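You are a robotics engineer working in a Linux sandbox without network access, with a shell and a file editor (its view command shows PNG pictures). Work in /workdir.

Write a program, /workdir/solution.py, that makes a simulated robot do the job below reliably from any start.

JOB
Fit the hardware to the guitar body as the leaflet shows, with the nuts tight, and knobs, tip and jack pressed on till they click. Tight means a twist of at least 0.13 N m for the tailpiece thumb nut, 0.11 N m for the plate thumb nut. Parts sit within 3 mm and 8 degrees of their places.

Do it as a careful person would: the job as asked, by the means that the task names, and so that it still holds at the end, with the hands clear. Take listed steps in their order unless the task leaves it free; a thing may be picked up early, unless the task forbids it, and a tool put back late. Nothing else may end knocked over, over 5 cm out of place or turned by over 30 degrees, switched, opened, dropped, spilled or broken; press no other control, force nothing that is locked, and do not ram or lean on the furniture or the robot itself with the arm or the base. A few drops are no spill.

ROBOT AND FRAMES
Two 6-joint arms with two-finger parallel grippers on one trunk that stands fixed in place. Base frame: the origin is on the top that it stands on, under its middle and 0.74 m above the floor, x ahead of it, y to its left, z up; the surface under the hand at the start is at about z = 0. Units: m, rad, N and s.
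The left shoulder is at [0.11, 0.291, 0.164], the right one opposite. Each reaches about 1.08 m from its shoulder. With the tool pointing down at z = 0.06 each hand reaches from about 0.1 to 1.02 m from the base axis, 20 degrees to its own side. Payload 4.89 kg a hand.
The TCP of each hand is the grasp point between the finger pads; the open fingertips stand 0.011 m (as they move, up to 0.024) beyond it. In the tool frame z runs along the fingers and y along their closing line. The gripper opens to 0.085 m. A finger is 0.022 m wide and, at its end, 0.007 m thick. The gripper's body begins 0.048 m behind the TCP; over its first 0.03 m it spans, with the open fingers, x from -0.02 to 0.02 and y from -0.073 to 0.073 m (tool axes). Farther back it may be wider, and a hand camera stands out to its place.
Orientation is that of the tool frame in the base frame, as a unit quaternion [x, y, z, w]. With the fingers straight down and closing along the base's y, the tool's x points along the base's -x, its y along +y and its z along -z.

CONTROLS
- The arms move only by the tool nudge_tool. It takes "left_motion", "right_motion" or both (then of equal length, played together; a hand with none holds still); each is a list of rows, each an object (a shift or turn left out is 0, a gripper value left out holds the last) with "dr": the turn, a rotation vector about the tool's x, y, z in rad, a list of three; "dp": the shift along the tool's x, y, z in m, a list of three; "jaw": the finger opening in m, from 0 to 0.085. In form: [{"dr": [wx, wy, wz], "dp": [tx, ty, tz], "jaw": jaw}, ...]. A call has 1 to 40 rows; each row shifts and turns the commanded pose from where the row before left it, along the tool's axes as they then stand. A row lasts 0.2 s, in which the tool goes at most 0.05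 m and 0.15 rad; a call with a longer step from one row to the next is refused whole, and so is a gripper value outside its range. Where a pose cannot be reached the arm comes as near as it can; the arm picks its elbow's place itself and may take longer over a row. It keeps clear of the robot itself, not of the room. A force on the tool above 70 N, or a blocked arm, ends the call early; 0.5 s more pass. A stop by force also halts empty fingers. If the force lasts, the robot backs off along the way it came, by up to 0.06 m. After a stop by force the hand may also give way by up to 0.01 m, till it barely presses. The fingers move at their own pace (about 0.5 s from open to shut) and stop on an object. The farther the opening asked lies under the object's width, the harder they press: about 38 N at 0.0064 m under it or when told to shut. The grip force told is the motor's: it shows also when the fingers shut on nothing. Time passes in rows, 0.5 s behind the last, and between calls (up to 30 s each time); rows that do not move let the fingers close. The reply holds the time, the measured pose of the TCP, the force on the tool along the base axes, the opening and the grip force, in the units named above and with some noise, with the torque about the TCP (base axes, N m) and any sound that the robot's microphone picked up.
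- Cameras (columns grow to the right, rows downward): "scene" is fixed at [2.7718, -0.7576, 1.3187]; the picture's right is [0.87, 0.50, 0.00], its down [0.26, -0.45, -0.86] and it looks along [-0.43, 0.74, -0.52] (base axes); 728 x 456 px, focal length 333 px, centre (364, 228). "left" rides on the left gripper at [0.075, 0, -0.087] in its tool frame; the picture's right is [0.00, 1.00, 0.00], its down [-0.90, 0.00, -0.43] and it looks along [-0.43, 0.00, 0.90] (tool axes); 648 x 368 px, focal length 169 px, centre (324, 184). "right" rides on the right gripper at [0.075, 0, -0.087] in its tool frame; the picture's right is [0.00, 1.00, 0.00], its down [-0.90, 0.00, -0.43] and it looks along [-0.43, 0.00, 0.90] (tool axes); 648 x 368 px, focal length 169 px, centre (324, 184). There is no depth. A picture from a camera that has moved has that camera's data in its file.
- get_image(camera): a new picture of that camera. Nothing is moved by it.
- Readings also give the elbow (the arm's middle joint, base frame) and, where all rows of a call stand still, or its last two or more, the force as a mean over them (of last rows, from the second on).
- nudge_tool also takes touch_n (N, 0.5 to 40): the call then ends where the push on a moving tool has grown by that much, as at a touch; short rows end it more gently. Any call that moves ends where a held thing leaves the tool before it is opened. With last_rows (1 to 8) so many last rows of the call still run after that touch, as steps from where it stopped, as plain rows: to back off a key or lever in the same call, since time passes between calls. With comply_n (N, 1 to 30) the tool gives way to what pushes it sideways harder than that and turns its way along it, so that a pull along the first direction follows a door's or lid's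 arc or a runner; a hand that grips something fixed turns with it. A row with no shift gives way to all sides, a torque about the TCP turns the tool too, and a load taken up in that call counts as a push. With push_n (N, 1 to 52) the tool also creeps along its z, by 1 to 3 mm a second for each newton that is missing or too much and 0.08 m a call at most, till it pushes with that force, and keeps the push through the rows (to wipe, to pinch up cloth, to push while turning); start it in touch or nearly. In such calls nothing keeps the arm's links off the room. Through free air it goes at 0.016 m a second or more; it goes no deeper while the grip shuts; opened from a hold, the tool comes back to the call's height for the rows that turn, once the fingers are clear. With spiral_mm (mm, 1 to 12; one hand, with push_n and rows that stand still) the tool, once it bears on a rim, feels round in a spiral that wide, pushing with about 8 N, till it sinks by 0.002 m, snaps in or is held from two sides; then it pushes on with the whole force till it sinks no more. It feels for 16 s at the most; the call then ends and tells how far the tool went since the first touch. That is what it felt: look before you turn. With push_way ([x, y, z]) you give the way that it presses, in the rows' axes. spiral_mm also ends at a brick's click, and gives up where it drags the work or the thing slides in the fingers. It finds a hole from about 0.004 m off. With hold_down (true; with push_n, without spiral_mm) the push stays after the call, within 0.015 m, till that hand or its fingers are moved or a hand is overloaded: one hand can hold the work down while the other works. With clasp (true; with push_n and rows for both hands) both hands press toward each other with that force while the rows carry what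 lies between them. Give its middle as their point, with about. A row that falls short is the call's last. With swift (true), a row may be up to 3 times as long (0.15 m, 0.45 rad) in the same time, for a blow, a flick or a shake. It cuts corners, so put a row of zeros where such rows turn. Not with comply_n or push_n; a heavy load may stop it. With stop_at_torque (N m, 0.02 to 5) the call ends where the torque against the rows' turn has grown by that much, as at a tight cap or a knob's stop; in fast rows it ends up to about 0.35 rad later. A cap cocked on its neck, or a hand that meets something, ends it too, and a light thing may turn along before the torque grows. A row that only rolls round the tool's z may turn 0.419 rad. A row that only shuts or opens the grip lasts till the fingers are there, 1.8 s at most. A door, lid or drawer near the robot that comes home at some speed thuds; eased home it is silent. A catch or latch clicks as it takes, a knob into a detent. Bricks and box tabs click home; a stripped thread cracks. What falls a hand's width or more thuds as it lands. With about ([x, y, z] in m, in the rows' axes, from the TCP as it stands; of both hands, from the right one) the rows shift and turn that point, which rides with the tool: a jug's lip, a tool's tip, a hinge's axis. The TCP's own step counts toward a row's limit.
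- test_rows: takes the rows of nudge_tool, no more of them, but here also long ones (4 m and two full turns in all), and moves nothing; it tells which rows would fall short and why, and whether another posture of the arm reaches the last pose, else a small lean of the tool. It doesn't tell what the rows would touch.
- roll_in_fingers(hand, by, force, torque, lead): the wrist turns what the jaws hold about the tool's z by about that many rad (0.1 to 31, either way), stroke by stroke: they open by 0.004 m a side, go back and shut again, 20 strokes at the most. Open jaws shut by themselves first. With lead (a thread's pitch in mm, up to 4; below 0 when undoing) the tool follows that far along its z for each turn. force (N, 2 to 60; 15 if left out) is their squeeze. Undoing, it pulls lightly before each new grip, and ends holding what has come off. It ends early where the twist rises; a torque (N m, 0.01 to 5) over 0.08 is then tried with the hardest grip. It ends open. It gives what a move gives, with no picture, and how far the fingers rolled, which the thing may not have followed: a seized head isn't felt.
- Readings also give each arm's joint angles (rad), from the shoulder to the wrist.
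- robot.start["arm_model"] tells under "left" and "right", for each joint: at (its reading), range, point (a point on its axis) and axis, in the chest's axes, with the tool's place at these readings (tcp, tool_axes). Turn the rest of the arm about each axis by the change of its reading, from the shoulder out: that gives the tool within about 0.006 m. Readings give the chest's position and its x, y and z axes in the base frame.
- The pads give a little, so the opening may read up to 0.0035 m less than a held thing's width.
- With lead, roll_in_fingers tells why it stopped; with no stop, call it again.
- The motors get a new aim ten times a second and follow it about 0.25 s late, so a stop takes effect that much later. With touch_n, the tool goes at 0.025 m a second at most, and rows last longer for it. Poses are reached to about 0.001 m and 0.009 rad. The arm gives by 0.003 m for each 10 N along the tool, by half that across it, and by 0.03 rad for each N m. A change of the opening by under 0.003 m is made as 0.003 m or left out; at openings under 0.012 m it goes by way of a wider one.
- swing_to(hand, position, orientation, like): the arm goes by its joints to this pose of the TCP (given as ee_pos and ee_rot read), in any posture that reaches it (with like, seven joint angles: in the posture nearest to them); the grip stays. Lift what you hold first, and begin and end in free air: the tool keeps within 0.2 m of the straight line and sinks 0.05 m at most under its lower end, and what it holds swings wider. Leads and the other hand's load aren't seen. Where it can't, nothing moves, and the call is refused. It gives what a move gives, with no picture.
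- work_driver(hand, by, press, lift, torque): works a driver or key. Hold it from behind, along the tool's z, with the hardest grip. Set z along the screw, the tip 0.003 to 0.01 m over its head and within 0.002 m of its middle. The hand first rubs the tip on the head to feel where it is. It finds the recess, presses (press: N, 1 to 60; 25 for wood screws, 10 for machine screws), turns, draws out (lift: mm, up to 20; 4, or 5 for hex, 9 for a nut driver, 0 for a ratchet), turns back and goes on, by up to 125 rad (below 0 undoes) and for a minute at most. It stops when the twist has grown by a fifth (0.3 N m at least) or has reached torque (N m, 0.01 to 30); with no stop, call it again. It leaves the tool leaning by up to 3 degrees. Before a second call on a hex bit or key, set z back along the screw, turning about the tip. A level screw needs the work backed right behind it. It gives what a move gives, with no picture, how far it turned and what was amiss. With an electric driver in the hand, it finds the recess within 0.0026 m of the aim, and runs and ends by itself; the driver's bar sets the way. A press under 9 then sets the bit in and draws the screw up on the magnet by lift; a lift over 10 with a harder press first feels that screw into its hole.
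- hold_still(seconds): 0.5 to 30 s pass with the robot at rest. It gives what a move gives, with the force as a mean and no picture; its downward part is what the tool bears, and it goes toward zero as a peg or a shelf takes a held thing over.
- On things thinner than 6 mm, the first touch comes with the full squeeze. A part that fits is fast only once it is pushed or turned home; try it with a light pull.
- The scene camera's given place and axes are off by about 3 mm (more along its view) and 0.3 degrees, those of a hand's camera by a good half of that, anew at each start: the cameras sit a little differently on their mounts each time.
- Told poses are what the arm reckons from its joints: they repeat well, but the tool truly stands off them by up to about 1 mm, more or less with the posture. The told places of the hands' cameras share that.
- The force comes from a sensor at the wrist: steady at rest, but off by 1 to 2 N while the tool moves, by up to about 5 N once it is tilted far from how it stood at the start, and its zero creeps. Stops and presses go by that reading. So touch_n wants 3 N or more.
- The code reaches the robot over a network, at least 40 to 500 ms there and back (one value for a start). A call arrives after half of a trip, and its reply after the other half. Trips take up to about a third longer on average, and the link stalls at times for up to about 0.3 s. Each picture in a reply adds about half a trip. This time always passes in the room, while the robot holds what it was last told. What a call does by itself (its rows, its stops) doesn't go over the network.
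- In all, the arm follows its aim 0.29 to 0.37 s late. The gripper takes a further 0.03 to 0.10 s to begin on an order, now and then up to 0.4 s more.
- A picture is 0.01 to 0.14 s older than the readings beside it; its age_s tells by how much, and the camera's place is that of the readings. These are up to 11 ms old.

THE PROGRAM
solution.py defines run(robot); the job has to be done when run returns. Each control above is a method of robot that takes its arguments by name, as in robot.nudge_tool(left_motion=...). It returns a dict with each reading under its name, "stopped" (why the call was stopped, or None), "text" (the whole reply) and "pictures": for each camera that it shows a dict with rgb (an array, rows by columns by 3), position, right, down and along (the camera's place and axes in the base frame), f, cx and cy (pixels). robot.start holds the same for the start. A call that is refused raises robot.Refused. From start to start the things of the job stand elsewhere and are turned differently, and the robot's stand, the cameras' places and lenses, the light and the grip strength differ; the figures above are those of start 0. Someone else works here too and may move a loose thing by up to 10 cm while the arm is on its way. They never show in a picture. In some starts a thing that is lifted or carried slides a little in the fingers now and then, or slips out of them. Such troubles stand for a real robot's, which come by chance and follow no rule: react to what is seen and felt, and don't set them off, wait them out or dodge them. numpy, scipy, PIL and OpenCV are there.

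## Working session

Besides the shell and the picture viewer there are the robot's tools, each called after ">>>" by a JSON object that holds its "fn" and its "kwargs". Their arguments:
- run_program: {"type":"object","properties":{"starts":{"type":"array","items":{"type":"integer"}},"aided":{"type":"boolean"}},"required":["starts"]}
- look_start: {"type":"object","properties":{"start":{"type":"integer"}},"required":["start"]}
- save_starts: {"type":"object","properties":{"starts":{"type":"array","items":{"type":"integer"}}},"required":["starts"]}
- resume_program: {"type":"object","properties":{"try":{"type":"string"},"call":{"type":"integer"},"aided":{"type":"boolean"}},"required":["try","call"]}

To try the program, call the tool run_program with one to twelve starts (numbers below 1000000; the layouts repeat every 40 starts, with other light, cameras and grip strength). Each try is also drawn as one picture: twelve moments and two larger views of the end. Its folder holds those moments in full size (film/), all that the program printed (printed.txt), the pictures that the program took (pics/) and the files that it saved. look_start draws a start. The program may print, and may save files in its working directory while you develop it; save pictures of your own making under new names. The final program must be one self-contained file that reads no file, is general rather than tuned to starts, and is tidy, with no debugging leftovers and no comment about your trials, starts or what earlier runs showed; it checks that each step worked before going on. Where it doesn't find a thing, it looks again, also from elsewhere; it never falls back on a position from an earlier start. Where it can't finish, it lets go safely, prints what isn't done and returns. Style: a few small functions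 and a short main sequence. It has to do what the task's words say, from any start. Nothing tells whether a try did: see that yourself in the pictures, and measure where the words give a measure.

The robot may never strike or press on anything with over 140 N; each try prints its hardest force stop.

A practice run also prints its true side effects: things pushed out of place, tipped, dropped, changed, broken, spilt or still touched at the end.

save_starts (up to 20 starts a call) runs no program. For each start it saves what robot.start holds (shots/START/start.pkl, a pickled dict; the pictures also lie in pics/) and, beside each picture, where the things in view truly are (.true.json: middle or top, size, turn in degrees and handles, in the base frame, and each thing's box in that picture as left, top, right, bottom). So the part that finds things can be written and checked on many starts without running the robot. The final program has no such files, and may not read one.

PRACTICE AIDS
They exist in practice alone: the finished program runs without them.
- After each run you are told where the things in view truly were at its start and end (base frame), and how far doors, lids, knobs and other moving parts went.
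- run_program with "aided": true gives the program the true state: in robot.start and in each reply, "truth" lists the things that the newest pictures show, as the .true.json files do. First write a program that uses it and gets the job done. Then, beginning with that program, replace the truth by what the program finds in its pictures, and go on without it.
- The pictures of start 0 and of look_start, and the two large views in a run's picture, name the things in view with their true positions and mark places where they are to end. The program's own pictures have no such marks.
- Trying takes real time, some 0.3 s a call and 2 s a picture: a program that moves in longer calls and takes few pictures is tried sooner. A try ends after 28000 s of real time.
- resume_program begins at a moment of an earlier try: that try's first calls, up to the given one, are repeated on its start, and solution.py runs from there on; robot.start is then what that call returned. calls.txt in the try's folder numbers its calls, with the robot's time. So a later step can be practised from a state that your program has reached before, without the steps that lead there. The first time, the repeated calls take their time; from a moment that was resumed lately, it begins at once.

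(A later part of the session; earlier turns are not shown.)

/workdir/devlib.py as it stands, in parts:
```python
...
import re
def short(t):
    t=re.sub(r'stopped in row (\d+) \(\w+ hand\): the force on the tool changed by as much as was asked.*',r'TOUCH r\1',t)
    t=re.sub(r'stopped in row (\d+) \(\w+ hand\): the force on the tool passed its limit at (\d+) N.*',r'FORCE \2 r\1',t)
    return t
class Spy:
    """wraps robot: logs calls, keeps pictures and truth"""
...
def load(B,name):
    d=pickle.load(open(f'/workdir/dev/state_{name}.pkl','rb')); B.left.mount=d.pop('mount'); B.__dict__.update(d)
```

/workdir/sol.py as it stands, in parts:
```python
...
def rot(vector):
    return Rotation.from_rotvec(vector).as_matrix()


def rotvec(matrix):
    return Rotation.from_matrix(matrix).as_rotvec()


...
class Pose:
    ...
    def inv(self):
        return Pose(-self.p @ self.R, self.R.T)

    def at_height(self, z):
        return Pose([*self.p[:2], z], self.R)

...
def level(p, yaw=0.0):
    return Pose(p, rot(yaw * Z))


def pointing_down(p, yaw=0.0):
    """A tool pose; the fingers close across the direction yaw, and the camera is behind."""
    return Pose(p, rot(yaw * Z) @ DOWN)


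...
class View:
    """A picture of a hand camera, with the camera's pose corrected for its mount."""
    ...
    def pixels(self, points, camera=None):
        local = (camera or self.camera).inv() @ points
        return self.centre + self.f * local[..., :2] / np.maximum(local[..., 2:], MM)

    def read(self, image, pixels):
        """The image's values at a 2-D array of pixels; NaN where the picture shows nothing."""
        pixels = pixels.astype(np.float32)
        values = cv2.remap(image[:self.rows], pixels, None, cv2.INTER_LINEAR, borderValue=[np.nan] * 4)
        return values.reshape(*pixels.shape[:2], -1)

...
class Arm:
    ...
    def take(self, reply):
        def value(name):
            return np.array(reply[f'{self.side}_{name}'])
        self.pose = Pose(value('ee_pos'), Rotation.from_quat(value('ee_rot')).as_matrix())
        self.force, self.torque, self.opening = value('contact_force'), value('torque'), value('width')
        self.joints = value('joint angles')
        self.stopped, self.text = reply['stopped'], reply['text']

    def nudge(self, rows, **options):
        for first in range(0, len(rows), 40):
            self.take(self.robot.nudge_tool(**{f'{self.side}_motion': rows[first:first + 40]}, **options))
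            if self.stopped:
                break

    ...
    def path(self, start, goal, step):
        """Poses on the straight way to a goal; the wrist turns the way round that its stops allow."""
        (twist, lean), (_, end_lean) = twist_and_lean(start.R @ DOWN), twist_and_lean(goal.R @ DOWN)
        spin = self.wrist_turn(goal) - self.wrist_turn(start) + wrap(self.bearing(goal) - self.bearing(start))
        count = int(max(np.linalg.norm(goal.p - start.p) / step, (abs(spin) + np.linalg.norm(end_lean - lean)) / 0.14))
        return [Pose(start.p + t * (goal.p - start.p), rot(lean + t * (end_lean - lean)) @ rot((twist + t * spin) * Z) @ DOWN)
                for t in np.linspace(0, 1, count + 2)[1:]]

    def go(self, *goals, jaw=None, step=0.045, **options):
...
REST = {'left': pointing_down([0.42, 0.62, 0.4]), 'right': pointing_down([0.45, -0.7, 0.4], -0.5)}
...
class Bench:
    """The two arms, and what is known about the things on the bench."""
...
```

```bash
cd /workdir; sed -i 's/def short(t):/def short(t):\n    t=t.replace("\\n"," ")/' devlib.py; python3 - <<'E'
import re
for l in open('runs/017_start160/log.txt').read().split('\n')[27:]:
    l=re.sub(r'\["stopped.*','',l); l=re.sub(r'stopped in row (\d+) \(\w+ hand\): the force on the tool changed.*',r'TOUCH r\1',l); l=re.sub(r' tq \[[^\]]*\]','',l)
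    print(l[:230])
E
python3 -c "
import inspect,devlib; print(inspect.getsource(devlib.short)); print(devlib.__file__)"
```

```text
27 picture 9 right side
# ===== cream pickup
28 t62 nudge r [732.1 -26.9  85.4] 90.2 f [-0.6 -0.8 -0.3] w51.2 g0   
29 t63 nudge r [732.5 -28.7  59.9] 90.2 f [-0.3 -0.6 -0.3] w51.2 g0   
30 t65 nudge r [733.7 -29.3  51. ] 90.2 f [-0.2 -0.5 -0.9] w51.2 g0 {'touch_n': 5}  
31 t66 nudge r [733.7 -29.3  51.2] 90.2 f [-1.1 -0.9 -0.5] w34.8 g31   
32 t70 nudge r [475.  222.4 120.7] 89.5 f [-0.4 -0.6 -1.1] w34.8 g31   
33 t72 nudge r [474.2 221.6  91. ] 90.0 f [-1.   0.  -1.3] w34.8 g30   
34 t74 nudge r [474.3 221.9  85.9] 89.5 f [-0.1 -0.4 -0.3] w34.8 g31 {'touch_n': 4} TOUCH r6 
# left over [0.12 0.33 0.1 ]
35 t75 nudge r [474.3 221.9  85.9] 89.5 f [-0.1  0.  -0.8] w47.2 g0   
36 t76 nudge r [474.3 221.7 126.4] 89.5 f [-1.1 -0.1 -0.3] w47.2 g0   
37 t80 nudge r [ 501.2 -199.5  200.8] 28.7 f [-0.5  0.7 -0.8] w47.2 g0   
38 t82 nudge l [548.8 221.2 104.2] -0.2 f [ 0.4 -0.3  0.7] w85.2 g0   
39 picture 10 left stage cream pickup
# stage fit [-72.96  87.58   0.  ] -0.58 0.62
40 t86 nudge l [474.4 223.4 120.2] 89.1 f [0.4 0.1 0. ] w51.2 g0   
41 t87 nudge l [474.4 223.5  93.3] 89.1 f [ 0.5 -0.5  0.7] w51.2 g0   
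42 t88 nudge l [475.3 224.   86.6] 89.0 f [0.1 0.2 0.5] w51.2 g0 {'touch_n': 5}  
43 t90 nudge l [475.3 224.   86.7] 89.0 f [ 0.2 -0.1  0.4] w34.8 g31   
# grip offset [ 0.41 -0.69 43.2 ]
44 t94 nudge l [562.4 210.4 104.8] 0.0 f [ 0.5  0.1 -0.9] w34.8 g30   
45 t95 nudge l [562.7 210.4  90.8] 0.0 f [ 0.2 -0.4 -0.1] w34.8 g30   
46 t98 nudge l [562.9 209.8  75.2] -0.1 f [ 0.4 -0.9 -1.5] w34.8 g31 {'touch_n': 4} TOUCH r13 
# left over [ 0.35 -0.4   5.  ]
47 t116 nudge l [566.2 207.4  69.2] 0.5 f [-1.   8.3  5.4] w34.8 g30 {'push_n': 10, 'spiral_mm': 4}  ['the left tool went since the first touch: [0.0033, -0.0024, -0.0017]']
# after spiral [ 3.65 -2.8  -1.  ]
48 t118 nudge l [566.3 207.4  69.2] 0.6 f [-0.7  0.1  0.2] w47.2 g0   
49 t119 nudge l [564.7 204.9 106.1] 1.1 f [ 0.3 -0.4 -0.5] w47.2 g0   
50 t120 nudge l [637.6 209.8 120. ] -0.1 f [ 0.1 -0.3  0.8] w85.2 g0   
51 picture 11 left fitted cream pickup
# ===== black pickup
52 t124 nudge r [622.1 -37.4  85.5] 89.1 f [-0.5  0.  -0.6] w51.2 g0   
53 t125 nudge r [623.6 -38.   60. ] 89.1 f [-0.4  0.3 -0.9] w51.2 g0   
54 t127 nudge r [622.5 -38.5  50.6] 89.1 f [-0.5 -0.1 -0.1] w51.2 g0 {'touch_n': 5}  
55 t129 nudge r [622.5 -38.4  50.8] 88.9 f [-0.2 -0.8 -0.3] w34.8 g31   
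56 t131 nudge r [520.3 141.2 199.5] 89.4 f [-0.5  0.6 -1.2] w34.8 g31   ['right hand out of reach, approached as far as the arm can: row 9 (row 9: the arm would meet the other arm; short by 0.008 m and 0.0 rad)']
57 t132 nudge r [520.5 141.  199.6] 89.4 f [-0.6  0.1 -1.3] w34.8 g31   ['right hand out of reach, approached as far as the arm can: row 1 (row 1: the arm would meet the other arm; short by 0.017 m and 0.0 rad)']
58 t141 nudge r [520.5 141.  199.6] 89.4 f [-0.6  0.2 -1.3] w34.8 g31 {'touch_n': 4}  
59 t150 nudge r [520.5 141.  199.6] 89.4 f [-0.5  0.3 -1.3] w34.8 g30 {'touch_n': 4}  
60 t155 nudge r [520.5 141.  199.6] 89.4 f [-0.6  0.  -1.1] w34.8 g31 {'touch_n': 4}  
# left over [ 46.32 -80.57 113.8 ]
61 t156 nudge r [520.2 141.7 199.8] 89.4 f [-0.4  0.  -0.7] w47.2 g0   ['heard: thud']
62 t157 nudge r [520.  141.8 211.6] 89.4 f [ 0.1  0.2 -0.5] w47.2 g0   ['right hand out of reach, approached as far as the arm can: row 1 (row 1: the arm would meet the other arm; short by 0.027 m and 0.0 rad)']
63 t161 nudge r [ 501.2 -199.9  201.4] 29.0 f [-0.2 -0.7 -0.2] w47.2 g0   
64 t162 nudge l [548.4 221.8 102.8] -0.5 f [-0.1  0.1  0.2] w85.2 g0   
65 picture 12 left stage black pickup
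# stage fit [-75.  88.   0.] 0.0 0.0
66 t166 nudge l [475.2 221.1 121. ] 90.0 f [0.2 0.  0.5] w51.2 g0   
67 t167 nudge l [474.2 221.8  93.4] 89.5 f [-0.4 -0.3  0.1] w51.2 g0   
68 t169 nudge l [474.  221.6  86.4] 89.9 f [ 0.  -0.7  0.1] w51.2 g0 {'touch_n': 5}  
69 t170 nudge l [473.9 221.5  86.5] 89.8 f [ 0.1 -0.1  0. ] w0.0 g25   
# grip offset [-0.07  0.28 43.  ]
70 t174 nudge l [561.9 295.6 104.4] -0.2 f [ 0.3 -0.4  0.4] w0.0 g25   
71 t175 nudge l [562.7 296.7  91.2] -0.2 f [0.3 0.  0.2] w0.0 g25   
72 t180 nudge l [563.1 296.6  68. ] -0.2 f [ 0.3 -0.3  0.6] w0.0 g25 {'touch_n': 4}  
# left over [ 0.68  0.39 -2.2 ]
73 t181 nudge l [563.  296.6  67.9] -0.2 f [ 0.3 -0.1  0.4] w47.2 g0   
74 t182 nudge l [562.5 296.7 107.3] -0.2 f [ 0.5 -0.2  0. ] w47.2 g0   
75 t184 nudge l [638.  296.1 120.2] -0.3 f [ 0.6 -0.3  0.3] w85.2 g0   
76 picture 13 left fitted black pickup
# ===== pickup ring
77 t187 nudge r [535.4 -36.3  66.8] 88.7 f [ 0.  -0.3 -0.2] w66.4 g0   
78 t188 nudge r [534.7 -37.6  39.9] 89.2 f [ 0.1 -0.4 -0.2] w66.4 g0   
79 t191 nudge r [534.9 -37.7  31.5] 89.2 f [0.7 0.1 0.7] w66.4 g0 {'touch_n': 5}  
80 t193 nudge r [534.8 -37.6  31.6] 88.9 f [ 0.7 -0.5 -0.4] w50.0 g31   
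81 t196 nudge r [473.5 221.9 100.4] 90.0 f [-0.7 -0.7 -0.5] w50.0 g31   
82 t198 nudge r [474.5 222.3  70.7] 89.5 f [ 0.2  0.  -0.2] w50.0 g31   
83 t200 nudge r [474.7 221.8  66.5] 89.5 f [ 0.7 -0.3  0.3] w50.0 g31 {'touch_n': 4} TOUCH r6 
# left over [0.52 0.23 0.5 ]
84 t201 nudge r [474.7 221.8  66.5] 89.5 f [ 0.5 -0.2 -0.4] w62.0 g0   
85 t202 nudge r [474.4 221.5 106.5] 89.5 f [ 0.3 -0.4 -1.2] w62.0 g0   
86 t206 nudge r [ 501.8 -199.9  200.8] 28.8 f [-0.3  0.5 -0.2] w62.0 g0   
87 t208 nudge l [548.9 220.7 103.2] -0.2 f [-0.5 -0.1  0.4] w85.2 g0   
88 picture 14 left stage pickup ring
# stage fit [-73.41  87.99   0.  ] -0.14 0.5
89 t212 nudge l [474.6 223.2 101.3] 89.9 f [-0.2  0.   0.7] w66.0 g0   
90 t213 nudge l [474.1 223.2  73.7] 89.5 f [ 0.  -0.5  0.3] w66.0 g0   
91 t214 nudge l [474.3 223.   66.2] 89.5 f [ 0.  -0.3  0.3] w66.0 g0 {'touch_n': 5}  
92 t216 nudge l [474.3 223.   66.3] 89.5 f [-0.1 -0.1  0. ] w50.0 g30   
# grip offset [-0.15 -0.11 22.8 ]
93 t220 nudge l [562.1 296.8 100.5] 0.0 f [-0.1  0.1  0.2] w50.0 g30   
94 t221 nudge l [561.7 296.6  82.8] -0.6 f [-0.1 -0.4  0.2] w50.0 g31   
95 t225 nudge l [562.8 295.7  66.3] -0.1 f [ 0.  -0.1  0.5] w50.0 g30 {'touch_n': 4} TOUCH r14 
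# left over [ 0.46 -0.51  0.3 ]
96 t226 nudge l [562.8 295.7  66.2] -0.1 f [ 0.1 -0.2  0.3] w62.0 g0   
97 t227 nudge l [561.9 296.3 106. ] -0.1 f [ 0.2  0.1 -0.3] w62.0 g0   
98 t229 nudge l [638.6 296.1 120.2] -0.1 f [ 0.   0.2 -0.1] w84.8 g0   
99 picture 15 left fitted pickup ring
# ===== pickup ring
100 t232 nudge r [474.1 223.3 197.4] 90.1 f [-0.5 -0.5 -0.7] w66.0 g0   ['right hand out of reach, approached as far as the arm can: row 11 (row 11: the arm would meet the other arm; short by 0.03 m and 0.0 rad)']
101 t233 nudge r [474.3 222.8 197.3] 90.1 f [-0.6 -0.5 -0.7] w66.0 g0   ['right hand out of reach, approached as far as the arm can: row 1 (row 1: the arm would meet the other arm; short by 0.018 m and 0.0 rad)']
102 t234 nudge r [474.3 222.8 197.3] 90.1 f [-0.7 -0.5 -0.7] w66.0 g0 {'touch_n': 5}  ['right hand out of reach, approached as far as the arm can: row 1 (row 1: the arm would meet the other arm; short by 0.003 m and 0.0 rad)']
103 t235 nudge r [474.3 222.8 197.3] 90.1 f [-0.5 -0.8 -0.6] w66.0 g0 {'touch_n': 5}  ['right hand out of reach, approached as far as the arm can: row 1 (row 1: the arm would meet the other arm; short by 0.003 m and 0.0 rad)']
104 t237 nudge r [474.3 222.9 197.3] 90.1 f [-0.6 -0.4 -0.7] w0.0 g25   
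105 t238 nudge r [474.3 222.9 197.3] 90.1 f [-0.6 -0.5 -0.7] w0.0 g25   ['right hand out of reach, approached as far as the arm can: row 1 (row 1: the arm would meet the other arm; short by 0.032 m and 0.0 rad)']
106 t239 nudge r [474.3 222.9 197.3] 90.1 f [-0.6 -0.7 -0.7] w0.0 g25   ['right hand out of reach, approached as far as the arm can: row 1 (row 1: the arm would meet the other arm; short by 0.018 m and 0.0 rad)']
107 t248 nudge r [474.3 222.9 197.3] 90.1 f [-0.4 -0.6 -0.8] w0.0 g25 {'touch_n': 4}  
108 t257 nudge r [474.3 222.9 197.3] 90.1 f [-0.5 -0.4 -0.8] w0.0 g25 {'touch_n': 4}  
109 t260 nudge r [474.3 222.9 197.3] 90.1 f [-0.4 -0.7 -0.5] w0.0 g25 {'touch_n': 4}  
# left over [  0.12   1.33 131.3 ]
110 t261 nudge r [474.3 222.9 197.3] 90.1 f [-0.4 -0.6 -0.8] w62.4 g0   
111 t262 nudge r [473.9 222.8 207.3] 90.1 f [ 0.7 -0.4 -0.7] w62.4 g0   ['right hand out of reach, approached as far as the arm can: row 1 (row 1: the arm would meet the other arm; short by 0.03 m and 0.0 rad)']
112 t265 nudge r [ 500.  -200.5  199.7] 28.4 f [-0.7  0.4 -0.9] w62.4 g0   
113 t267 nudge l [548.6 221.7 103.4] 0.0 f [-0.1  0.   0.7] w84.8 g0   
114 picture 16 left stage pickup ring
# stage fit [-75.  88.   0.] 0.0 0.0
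115 t271 nudge l [473.9 221.3 100.9] 89.6 f [ 0.  -0.1  0.1] w66.0 g0   
116 t272 nudge l [474.4 221.4  74.1] 89.6 f [-0.2  0.   0.7] w66.0 g0   
117 t274 nudge l [474.4 222.3  66. ] 90.1 f [ 0.  -0.6  0.1] w66.0 g0 {'touch_n': 5}  
118 t275 nudge l [474.5 222.2  67.6] 90.0 f [-1.8  0.1  7.7] w0.0 g25   
# grip offset [ 0.63 -0.32 24.1 ]
119 t279 nudge l [562.6 210.2  99.3] -0.3 f [ 0.  -0.5  0.4] w0.0 g25   
120 t280 nudge l [563.  210.5  83.5] -0.3 f [ 0.3 -0.2  0.2] w0.0 g25   
121 t282 nudge l [562.6 210.5  79.6] -0.3 f [ 0.1 -0.4  2.6] w0.0 g25 {'touch_n': 4} TOUCH r5 
# left over [-0.17  0.3  13.6 ]
122 t299 nudge l [567.  211.6  79.4] -0.3 f [-3.2  3.2  7.8] w0.0 g21 {'push_n': 10, 'spiral_mm': 4}  ['the left tool went since the first touch: [0.0042, 0.0012, 0.0]']
# after spiral [ 4.23  1.4  13.4 ]
123 t301 nudge l [567.  211.7  79.3] -0.3 f [-0.2 -0.3  0. ] w62.4 g0   
124 t302 nudge l [566.9 210.4 117.5] -0.3 f [-0.1  0.   0. ] w62.4 g0   
125 t304 nudge l [637.7 210.2 120. ] 0.2 f [-0.9 -0.6  0.3] w85.2 g0   
126 picture 17 left fitted pickup ring

def short(t):
    t=t.replace("\n"," ")
    t=re.sub(r'stopped in row (\d+) \(\w+ hand\): the force on the tool changed by as much as was asked.*',r'TOUCH r\1',t)
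    t=re.sub(r'stopped in row (\d+) \(\w+ hand\): the force on the tool passed its limit at (\d+) N.*',r'FORCE \2 r\1',t)
    return t

/workdir/devlib.py
```

```bash
cd /workdir; python3 - <<'E'
import pickle,cv2,numpy as np
d=pickle.load(open('runs/017_start160/data.pkl','rb'))
s=d['shots']
ims=[s[i]['rgb'] for i in (0,10,11,14)]
cv2.imwrite('dev/v.png',np.vstack([np.hstack(ims[:2]),np.hstack(ims[2:])])[...,::-1]); print('ok')
E
cat > solution.py <<'E'
import sys; sys.path.insert(0,'/workdir')
from devlib import *
import traceback
def run(robot):
    S=Spy(robot); B=Bench(S); L,R=B.left,B.right
    C=[L.pose]
    def move(goal,step,tag,**k):
        ps=[C[0]]+L.path(C[0],goal,step)
        L.nudge([{'dp': (a.inv() @ b.p).tolist(), 'dr': rotvec(a.R.T @ b.R).tolist()} for a, b in zip(ps, ps[1:])]+[{}]*k.pop('still',0),**k); C[0]=goal
        print(tag,len(ps)-1,((L.pose.p-goal.p)*1e3).round(1),np.degrees(rotvec(L.pose.R@goal.R.T)).round(2),f"{S.last['time']:.1f}")
    try:
        R.go(R.pose.at_height(0.42)); R.go(REST['right'])
        for x,y,a in ((0.56,0.3,0),(0.5,0.35,1.5)):
            move(pointing_down([x,y,0.3],a),0.045,'go')
            move(C[0],1,'still',still=1)
            for i in range(3): move(C[0]+(-0.0099*Z),0.01,'d10')
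            for i in range(3): move(C[0]+(-0.0089*Z),0.003,'d3')
            for i in range(3): move(C[0]+(-0.0089*Z),0.0015,'d1.5 touch',touch_n=5)
            for i in range(3): move(C[0]+(-0.0089*Z),0.003,'d3 touch',touch_n=5)
            for i in range(3): move(C[0]+(-0.003*Z),0.0005,'d.5')
            for i in range(3): move(C[0]+[0.0003,0,-0.003],0.0016,'side')
            for i in range(2): move(C[0]+[0,0,0.02],0.021,'up')
            for i in range(2): move(C[0]+[0,0,-0.02],0.021,'down')
    except Exception as e: print(traceback.format_exc()[-600:])
E
```

```text
ok
```

>>> {"fn": "run_program", "kwargs": {"starts": [160], "aided": true}}

```text
start 160: the program ran to its end; ended at 80 s after 50 calls; force stops 0; side effects: none; picture: runs/018_start160/film.png
truly, at the start (base frame, m): bare guitar body middle [0.562, 0.27, 0.034], turned 90.0 degrees; cream pickup middle [0.733, -0.029, 0.023], turned 180.0 degrees; pickup ring middle [0.535, -0.037, 0.013], turned 179.0 degrees; black pickup middle [0.623, -0.038, 0.023], turned 179.0 degrees; pickup ring middle [0.449, -0.035, 0.013], turned 179.0 degrees; guitar bridge middle [0.718, -0.131, 0.016], turned -102.0 degrees; tailpiece middle [0.529, -0.118, 0.016], turned -84.0 degrees; control plate middle [0.57, 0.558, 0.024], turned -180.0 degrees; tailpiece thumb nut middle [0.704, 0.591, 0.015], turned 14.0 degrees; tailpiece thumb nut middle [0.725, 0.633, 0.015], turned 3.0 degrees; barrel jack middle [0.444, 0.713, 0.02], turned 175.0 degrees; plate thumb nut middle [0.597, 0.622, 0.014], turned 90.0 degrees; plate thumb nut middle [0.563, 0.696, 0.014], turned -145.0 degrees; guitar knob middle [0.558, 0.607, 0.018], turned 62.0 degrees; guitar knob middle [0.641, 0.64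, 0.018], turned 74.0 degrees; guitar knob middle [0.496, 0.634, 0.018], turned -9.0 degrees
truly, at the end (base frame, m): bare guitar body middle [0.562, 0.27, 0.034], turned 90.0 degrees; cream pickup middle [0.733, -0.029, 0.023], turned 180.0 degrees; pickup ring middle [0.535, -0.037, 0.013], turned 179.0 degrees; black pickup middle [0.623, -0.038, 0.023], turned 179.0 degrees; pickup ring middle [0.449, -0.035, 0.013], turned 179.0 degrees; guitar bridge middle [0.718, -0.131, 0.016], turned -102.0 degrees; tailpiece middle [0.529, -0.118, 0.016], turned -84.0 degrees; control plate middle [0.57, 0.558, 0.024], turned -180.0 degrees; barrel jack middle [0.444, 0.713, 0.02], turned 175.0 degrees; plate thumb nut middle [0.563, 0.696, 0.014], turned -145.0 degrees; guitar knob middle [0.558, 0.607, 0.018], turned 62.0 degrees; guitar knob middle [0.496, 0.634, 0.018], turned -9.0 degrees; switch tip middle [0.491, 0.68, 0.018], turned 90.0 degrees; guitar leaflet middle [0.242, 0.193, 0.133], turned 89.0 degrees; brown parts board middle [0.57, 0.62, 0.005], turned 90.0 degrees; orange jack plug middle [0.348, 0.646, 0.016], turned 1.0 degrees
go 5 [-0.1  0.8 -0.1] [ 0.   -0.11  0.  ] 8.0
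still 1 [-0.2  0.7  0. ] [ 0.   -0.11  0.  ] 10.1
d10 1 [ 0.  -0.1 -0.4] [0. 0. 0.] 11.1
d10 1 [-0.4 -0.2  0.1] [0. 0. 0.] 12.2
d10 1 [ 0.  -0.5  0.4] [0. 0. 0.] 13.2
d3 3 [ 0.  -0.3 -0.3] [0. 0. 0.] 14.7
d3 3 [ 0.1 -0.1 -0.1] [0. 0. 0.] 16.1
d3 3 [ 0.1 -0.3 -0.1] [ 0.   -0.11  0.  ] 17.7
d1.5 touch 6 [-0.5 -0.4 -0.5] [0. 0. 0.] 19.7
d1.5 touch 6 [ 0.  -0.4 -0.4] [0. 0. 0.] 21.8
d1.5 touch 6 [-0.4  0.5 -0.6] [0. 0. 0.] 23.8
d3 touch 3 [-0.4  0.3 -0.9] [ 0.   -0.11  0.  ] 25.2
d3 touch 3 [-0.6  0.1 -0.3] [0. 0. 0.] 26.7
d3 touch 3 [-0.3  0.2 -1.2] [0. 0. 0.] 28.1
d.5 7 [-0.3  0.2 -0.6] [0. 0. 0.] 30.4
d.5 7 [-0.5  0.1 -0.6] [0. 0. 0.] 32.7
d.5 7 [-0.5  0.  -0.8] [0. 0. 0.] 34.9
side 2 [-0.6  0.1  0.1] [0. 0. 0.] 36.2
side 2 [-0.1  0.5  0. ] [0. 0. 0.] 37.5
side 2 [-0.4  0.3 -0.4] [ 0.   -0.11  0.  ] 38.7
up 1 [-0.7  0.2 -0.1] [ 0.   -0.11  0.  ] 39.7
up 1 [-0.5  0.  -0.3] [ 0.   -0.11  0.  ] 40.8
down 1 [-0.5  0.2 -0.7] [0. 0. 0.] 41.9
down 1 [-0.3  0.2  0.1] [0. 0. 0.] 42.9
go 11 [-0.9  0.  -0.4] [-0.09 -0.24 -0.24] 46.0
still 1 [-0.8 -0.1 -0.6] [-0.08 -0.08 -0.4 ] 47.2
d10 1 [-0.8  0.1 -0.2] [-0.08 -0.08 -0.4 ] 48.3
d10 1 [-0.8  0.  -0.7] [-0.08 -0.08 -0.4 ] 49.3
d10 1 [-0.5 -0.1 -0.3] [-0.08 -0.08 -0.4 ] 50.5
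d3 3 [-0.6  0.  -0.6] [-0.08 -0.08 -0.4 ] 51.9
d3 3 [ 0.3  0.3 -0.7] [-0.08 -0.08 -0.4 ] 53.4
d3 3 [ 0.3  0.  -1. ] [-0.08 -0.08 -0.4 ] 54.8
d1.5 touch 6 [ 0.   0.2 -0.7] [-0.08 -0.08 -0.4 ] 56.9
d1.5 touch 6 [-0.6 -0.2 -0.6] [-0.08 -0.08 -0.4 ] 59.0
d1.5 touch 6 [ 0.2  0.2 -0.8] [-0.08 -0.08 -0.4 ] 61.0
d3 touch 3 [-0.1  0.  -1.1] [-0.08 -0.08 -0.4 ] 62.5
d3 touch 3 [ 0.1 -0.1 -1.6] [-0.08 -0.08 -0.4 ] 63.9
d3 touch 3 [-0.1 -0.2 -1.6] [-0.08 -0.08 -0.4 ] 65.4
d.5 7 [ 0.1 -0.1 -1.7] [-0.08 -0.08 -0.4 ] 67.6
d.5 7 [ 0.   0.7 -0.6] [-0.08 -0.08 -0.4 ] 69.9
d.5 7 [-0.1  0.7 -0.8] [-0.08 -0.08 -0.4 ] 72.2
side 2 [-0.4  0.5 -0.5] [-0.08 -0.08 -0.4 ] 73.4
side 2 [-0.6 -0.6 -0.7] [-0.08 -0.08 -0.4 ] 74.7
side 2 [-0.9 -0.4 -0.7] [-0.08 -0.08 -0.4 ] 75.9
up 1 [-1.  -0.4 -0.8] [-0.08 -0.08 -0.4 ] 77.0
up 1 [-0.8 -0.4 -0.3] [-0.09 -0.24 -0.4 ] 78.0
down 1 [-0.8  0.5 -0.5] [-0.08 -0.08 -0.4 ] 79.1
down 1 [-0.8  0.4 -1.2] [-0.08 -0.08 -0.4 ] 80.1
```

View /workdir/dev/v.png

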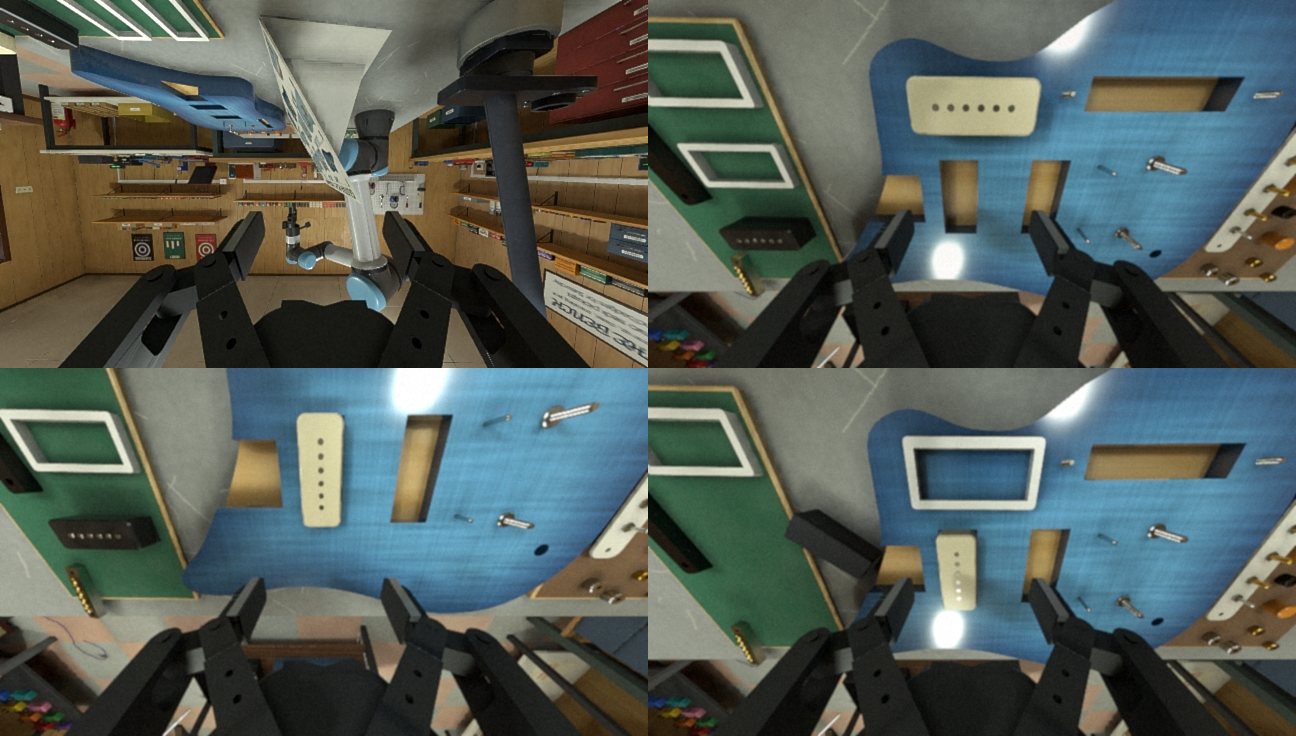

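```bash
cd /workdir; cat > solution.py <<'E'
import sys; sys.path.insert(0,'/workdir')
from devlib import *
import traceback
def run(robot):
    S=Spy(robot); B=Bench(S); L,R=B.left,B.right
    C=[L.pose]; out=[]
    def move(goal,step,**k):
        ps=[C[0]]+L.path(C[0],goal,step)
        L.nudge([{'dp': (a.inv() @ b.p).tolist(), 'dr': rotvec(a.R.T @ b.R).tolist()} for a, b in zip(ps, ps[1:])]+[{}]*k.pop('still',0),**k); C[0]=goal
    def note(ref=None):
        ref=ref or C[0]; out.append(np.r_[(L.pose.p-ref.p)*1e3,np.degrees(rotvec(L.pose.R@ref.R.T)[2])])
    def flush(tag):
        print(tag); [print('  ',n,' '.join(f'{v:5.1f}' for v in np.array(out)[:,i])) for i,n in enumerate('xyza')]; out.clear()
    try:
        R.go(R.pose.at_height(0.42)); R.go(REST['right'])
        move(pointing_down([0.56,0.3,0.3],np.pi/4),0.045)
        for i in range(24): move(C[0]+(-0.003*Z),0.0016); note()
        flush('descents yaw45')
        ref=C[0]
        for i in range(20): move(C[0]+0.0002*X,1); note(ref)
        flush('x steps 0.2')
        ref=C[0]
        for i in range(10): move(Pose(C[0].p,rot(np.radians(0.15)*Z)@C[0].R),1); note(ref)
        flush('yaw steps 0.15')
        rng=np.random.default_rng(0)
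        for i in range(14):
            g=pointing_down(np.array([0.56,0.3,0.2])+rng.uniform(-0.002,0.002,3),rng.uniform(-.02,.02))
            L.take(S.swing_to(hand='left',position=g.p.tolist(),orientation=Rotation.from_matrix(g.R).as_quat().tolist(),like=L.joints.tolist())); C[0]=g; note()
        flush('swing')
        for i in range(4): L.nudge([{}]*3,push_n=3); note()
        flush('push')
        C[0]=L.pose
        for i in range(12): move(C[0]+(0.01*(-1)**i*Z),0.011); note()
        flush('updown')
    except Exception as e: print(traceback.format_exc()[-600:])
E
python3 - <<'E'
import sys; sys.path.insert(0,'/workdir')
from devlib import *
d=pickle.load(open('runs/017_start160/data.pkl','rb')); v=View(d['shots'][0],Pose())
im=cv2.resize(d['shots'][0]['rgb'][:230,230:430],None,fx=4,fy=4,interpolation=cv2.INTER_CUBIC)
lf=level([0.242-0.056,0.193,0],np.radians(-1))
for y,c in((-0.213,(255,0,0)),(-0.105,(0,255,0)),(-0.06,(0,0,255))):
    pts=lf@np.array([[0.148,y,0],[-0.044,y,0],[0,y,0.264]])
    px=(v.pixels(pts)+0.5-[230,0])*4; cv2.polylines(im,[px.astype(np.int32)],True,c,1)
cv2.imwrite('dev/v.png',im[::-1,::-1,::-1]); print('ok')
E
```

```text
ok
```

>>> {"fn": "run_program", "kwargs": {"starts": [160], "aided": true}}

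```text
start 160: the program ran to its end; ended at 104 s after 87 calls; force stops 0; side effects: none; picture: runs/019_start160/film.png
truly, at the start (base frame, m): bare guitar body middle [0.562, 0.27, 0.034], turned 90.0 degrees; cream pickup middle [0.733, -0.029, 0.023], turned 180.0 degrees; pickup ring middle [0.535, -0.037, 0.013], turned 179.0 degrees; black pickup middle [0.623, -0.038, 0.023], turned 179.0 degrees; pickup ring middle [0.449, -0.035, 0.013], turned 179.0 degrees; guitar bridge middle [0.718, -0.131, 0.016], turned -102.0 degrees; tailpiece middle [0.529, -0.118, 0.016], turned -84.0 degrees; control plate middle [0.57, 0.558, 0.024], turned -180.0 degrees; tailpiece thumb nut middle [0.704, 0.591, 0.015], turned 14.0 degrees; tailpiece thumb nut middle [0.725, 0.633, 0.015], turned 3.0 degrees; barrel jack middle [0.444, 0.713, 0.02], turned 175.0 degrees; plate thumb nut middle [0.597, 0.622, 0.014], turned 90.0 degrees; plate thumb nut middle [0.563, 0.696, 0.014], turned -145.0 degrees; guitar knob middle [0.558, 0.607, 0.018], turned 62.0 degrees; guitar knob middle [0.641, 0.64, 0.018], turned 74.0 degrees; guitar knob middle [0.496, 0.634, 0.018], turned -9.0 degrees
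truly, at the end (base frame, m): bare guitar body middle [0.562, 0.27, 0.034], turned 90.0 degrees; cream pickup middle [0.733, -0.029, 0.023], turned 180.0 degrees; pickup ring middle [0.535, -0.037, 0.013], turned 179.0 degrees; black pickup middle [0.623, -0.038, 0.023], turned 179.0 degrees; pickup ring middle [0.449, -0.035, 0.013], turned 179.0 degrees; guitar bridge middle [0.718, -0.131, 0.016], turned -102.0 degrees; tailpiece middle [0.529, -0.118, 0.016], turned -84.0 degrees; control plate middle [0.57, 0.558, 0.024], turned -180.0 degrees; barrel jack middle [0.444, 0.713, 0.02], turned 175.0 degrees; plate thumb nut middle [0.563, 0.696, 0.014], turned -145.0 degrees; guitar knob middle [0.558, 0.607, 0.018], turned 62.0 degrees; guitar knob middle [0.496, 0.634, 0.018], turned -9.0 degrees; switch tip middle [0.491, 0.68, 0.018], turned 90.0 degrees; guitar leaflet middle [0.242, 0.193, 0.133], turned 89.0 degrees; brown parts board middle [0.57, 0.62, 0.005], turned 90.0 degrees; green parts board middle [0.57, -0.073, 0.005], turned 89.0 degrees
descents yaw45
   x   0.0   0.1  -0.1   0.2   0.1   0.0   0.0   0.1   0.0  -0.1  -0.1   0.0  -0.1  -0.4  -0.1  -0.1  -0.1  -0.3  -0.3   0.0  -0.1  -0.4  -0.3  -0.3
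   y   0.1   0.0  -0.2  -0.4  -0.1  -0.1  -0.1  -0.3  -0.2  -0.2  -0.1  -0.3  -0.2  -0.2  -0.1  -0.1  -0.5  -0.5  -0.4  -0.5  -0.5  -0.4  -0.5   0.4
   z   0.1  -0.3  -0.3   0.0  -0.2  -0.3  -0.5  -0.4   0.0  -0.2  -0.3  -0.2   0.0   0.3   0.2  -0.1  -0.1   0.1   0.4   0.1   0.1   0.0  -0.4  -0.5
   a  -0.2  -0.2  -0.2  -0.2  -0.2  -0.2  -0.2  -0.2  -0.2  -0.2  -0.2  -0.2  -0.2  -0.2  -0.2  -0.2  -0.2  -0.2  -0.2  -0.2  -0.2  -0.2  -0.2  -0.2
x steps 0.2
   x  -0.3  -0.3   0.6   0.6   0.6   0.6   0.6   0.6   0.9   0.9   1.8   1.8   1.8   1.8   1.8   1.8   1.8   2.5   2.5   2.5
   y   0.2   0.2   0.7   0.6   0.6   0.6   0.6   0.6  -0.6  -0.5   0.0   0.0   0.0   0.0  -0.1  -0.1   0.0   0.2   0.2   0.1
   z  -0.5  -0.4  -0.4  -0.4  -0.4  -0.4  -0.4  -0.4  -0.7  -0.7  -0.8  -0.7  -0.7  -0.7  -0.7  -0.7  -0.7  -0.6  -0.6  -0.6
   a  -0.2  -0.2  -0.2  -0.2  -0.2  -0.2  -0.2  -0.2  -0.2  -0.2  -0.2  -0.2  -0.2  -0.2  -0.2  -0.2  -0.2  -0.2  -0.2  -0.2
yaw steps 0.15
   x  -1.5  -1.5  -1.5  -1.5  -1.5  -1.5  -1.5  -1.5  -1.5  -1.5
   y   0.1   0.1   0.1   0.1   0.1   0.1   0.1   0.1   0.1   0.1
   z  -0.6  -0.6  -0.6  -0.6  -0.7  -0.7  -0.7  -0.7  -0.7  -0.7
   a  -0.2   0.3   0.3   0.3   0.8   0.8   0.8   0.8   1.3   1.3
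swing
   x  -0.3   0.4   0.1   0.1   0.3  -0.3   0.1  -0.2  -0.2   0.4  -0.5  -0.5  -0.1  -0.1
   y  -0.2  -0.1   0.6  -0.4   0.0   0.3   0.1   0.1   0.4   0.2  -0.1  -0.1  -0.1  -0.4
   z   0.3   0.4   0.1   0.5  -0.3   0.2   0.0   0.3  -0.4   0.1   0.3  -0.6  -0.6   0.6
   a  -0.0  -0.1  -0.0   0.2   0.1   0.0  -0.2   0.1   0.3   0.2   0.3   0.1  -0.1   0.2
push
   x  -0.2  -0.0  -0.4  -0.3
   y  -0.8  -0.4   0.2   0.2
   z  -3.2  -6.2  -9.3 -12.4
   a   0.2   0.2   0.2   0.2
updown
   x  -0.3   0.1  -0.2   0.0   0.0   0.2   0.0   0.1  -0.2   0.2   0.0   0.2
   y  -0.2  -0.1  -0.1  -0.2  -0.2  -0.2   0.1  -0.1  -0.3  -0.5  -0.4  -0.2
   z   0.3   0.0   0.2  -0.3   0.3   0.0   0.5   0.1   0.5   0.1   0.3   0.0
   a  -0.0   0.0  -0.0   0.0  -0.0   0.0  -0.0   0.0  -0.0   0.0  -0.0   0.0
```

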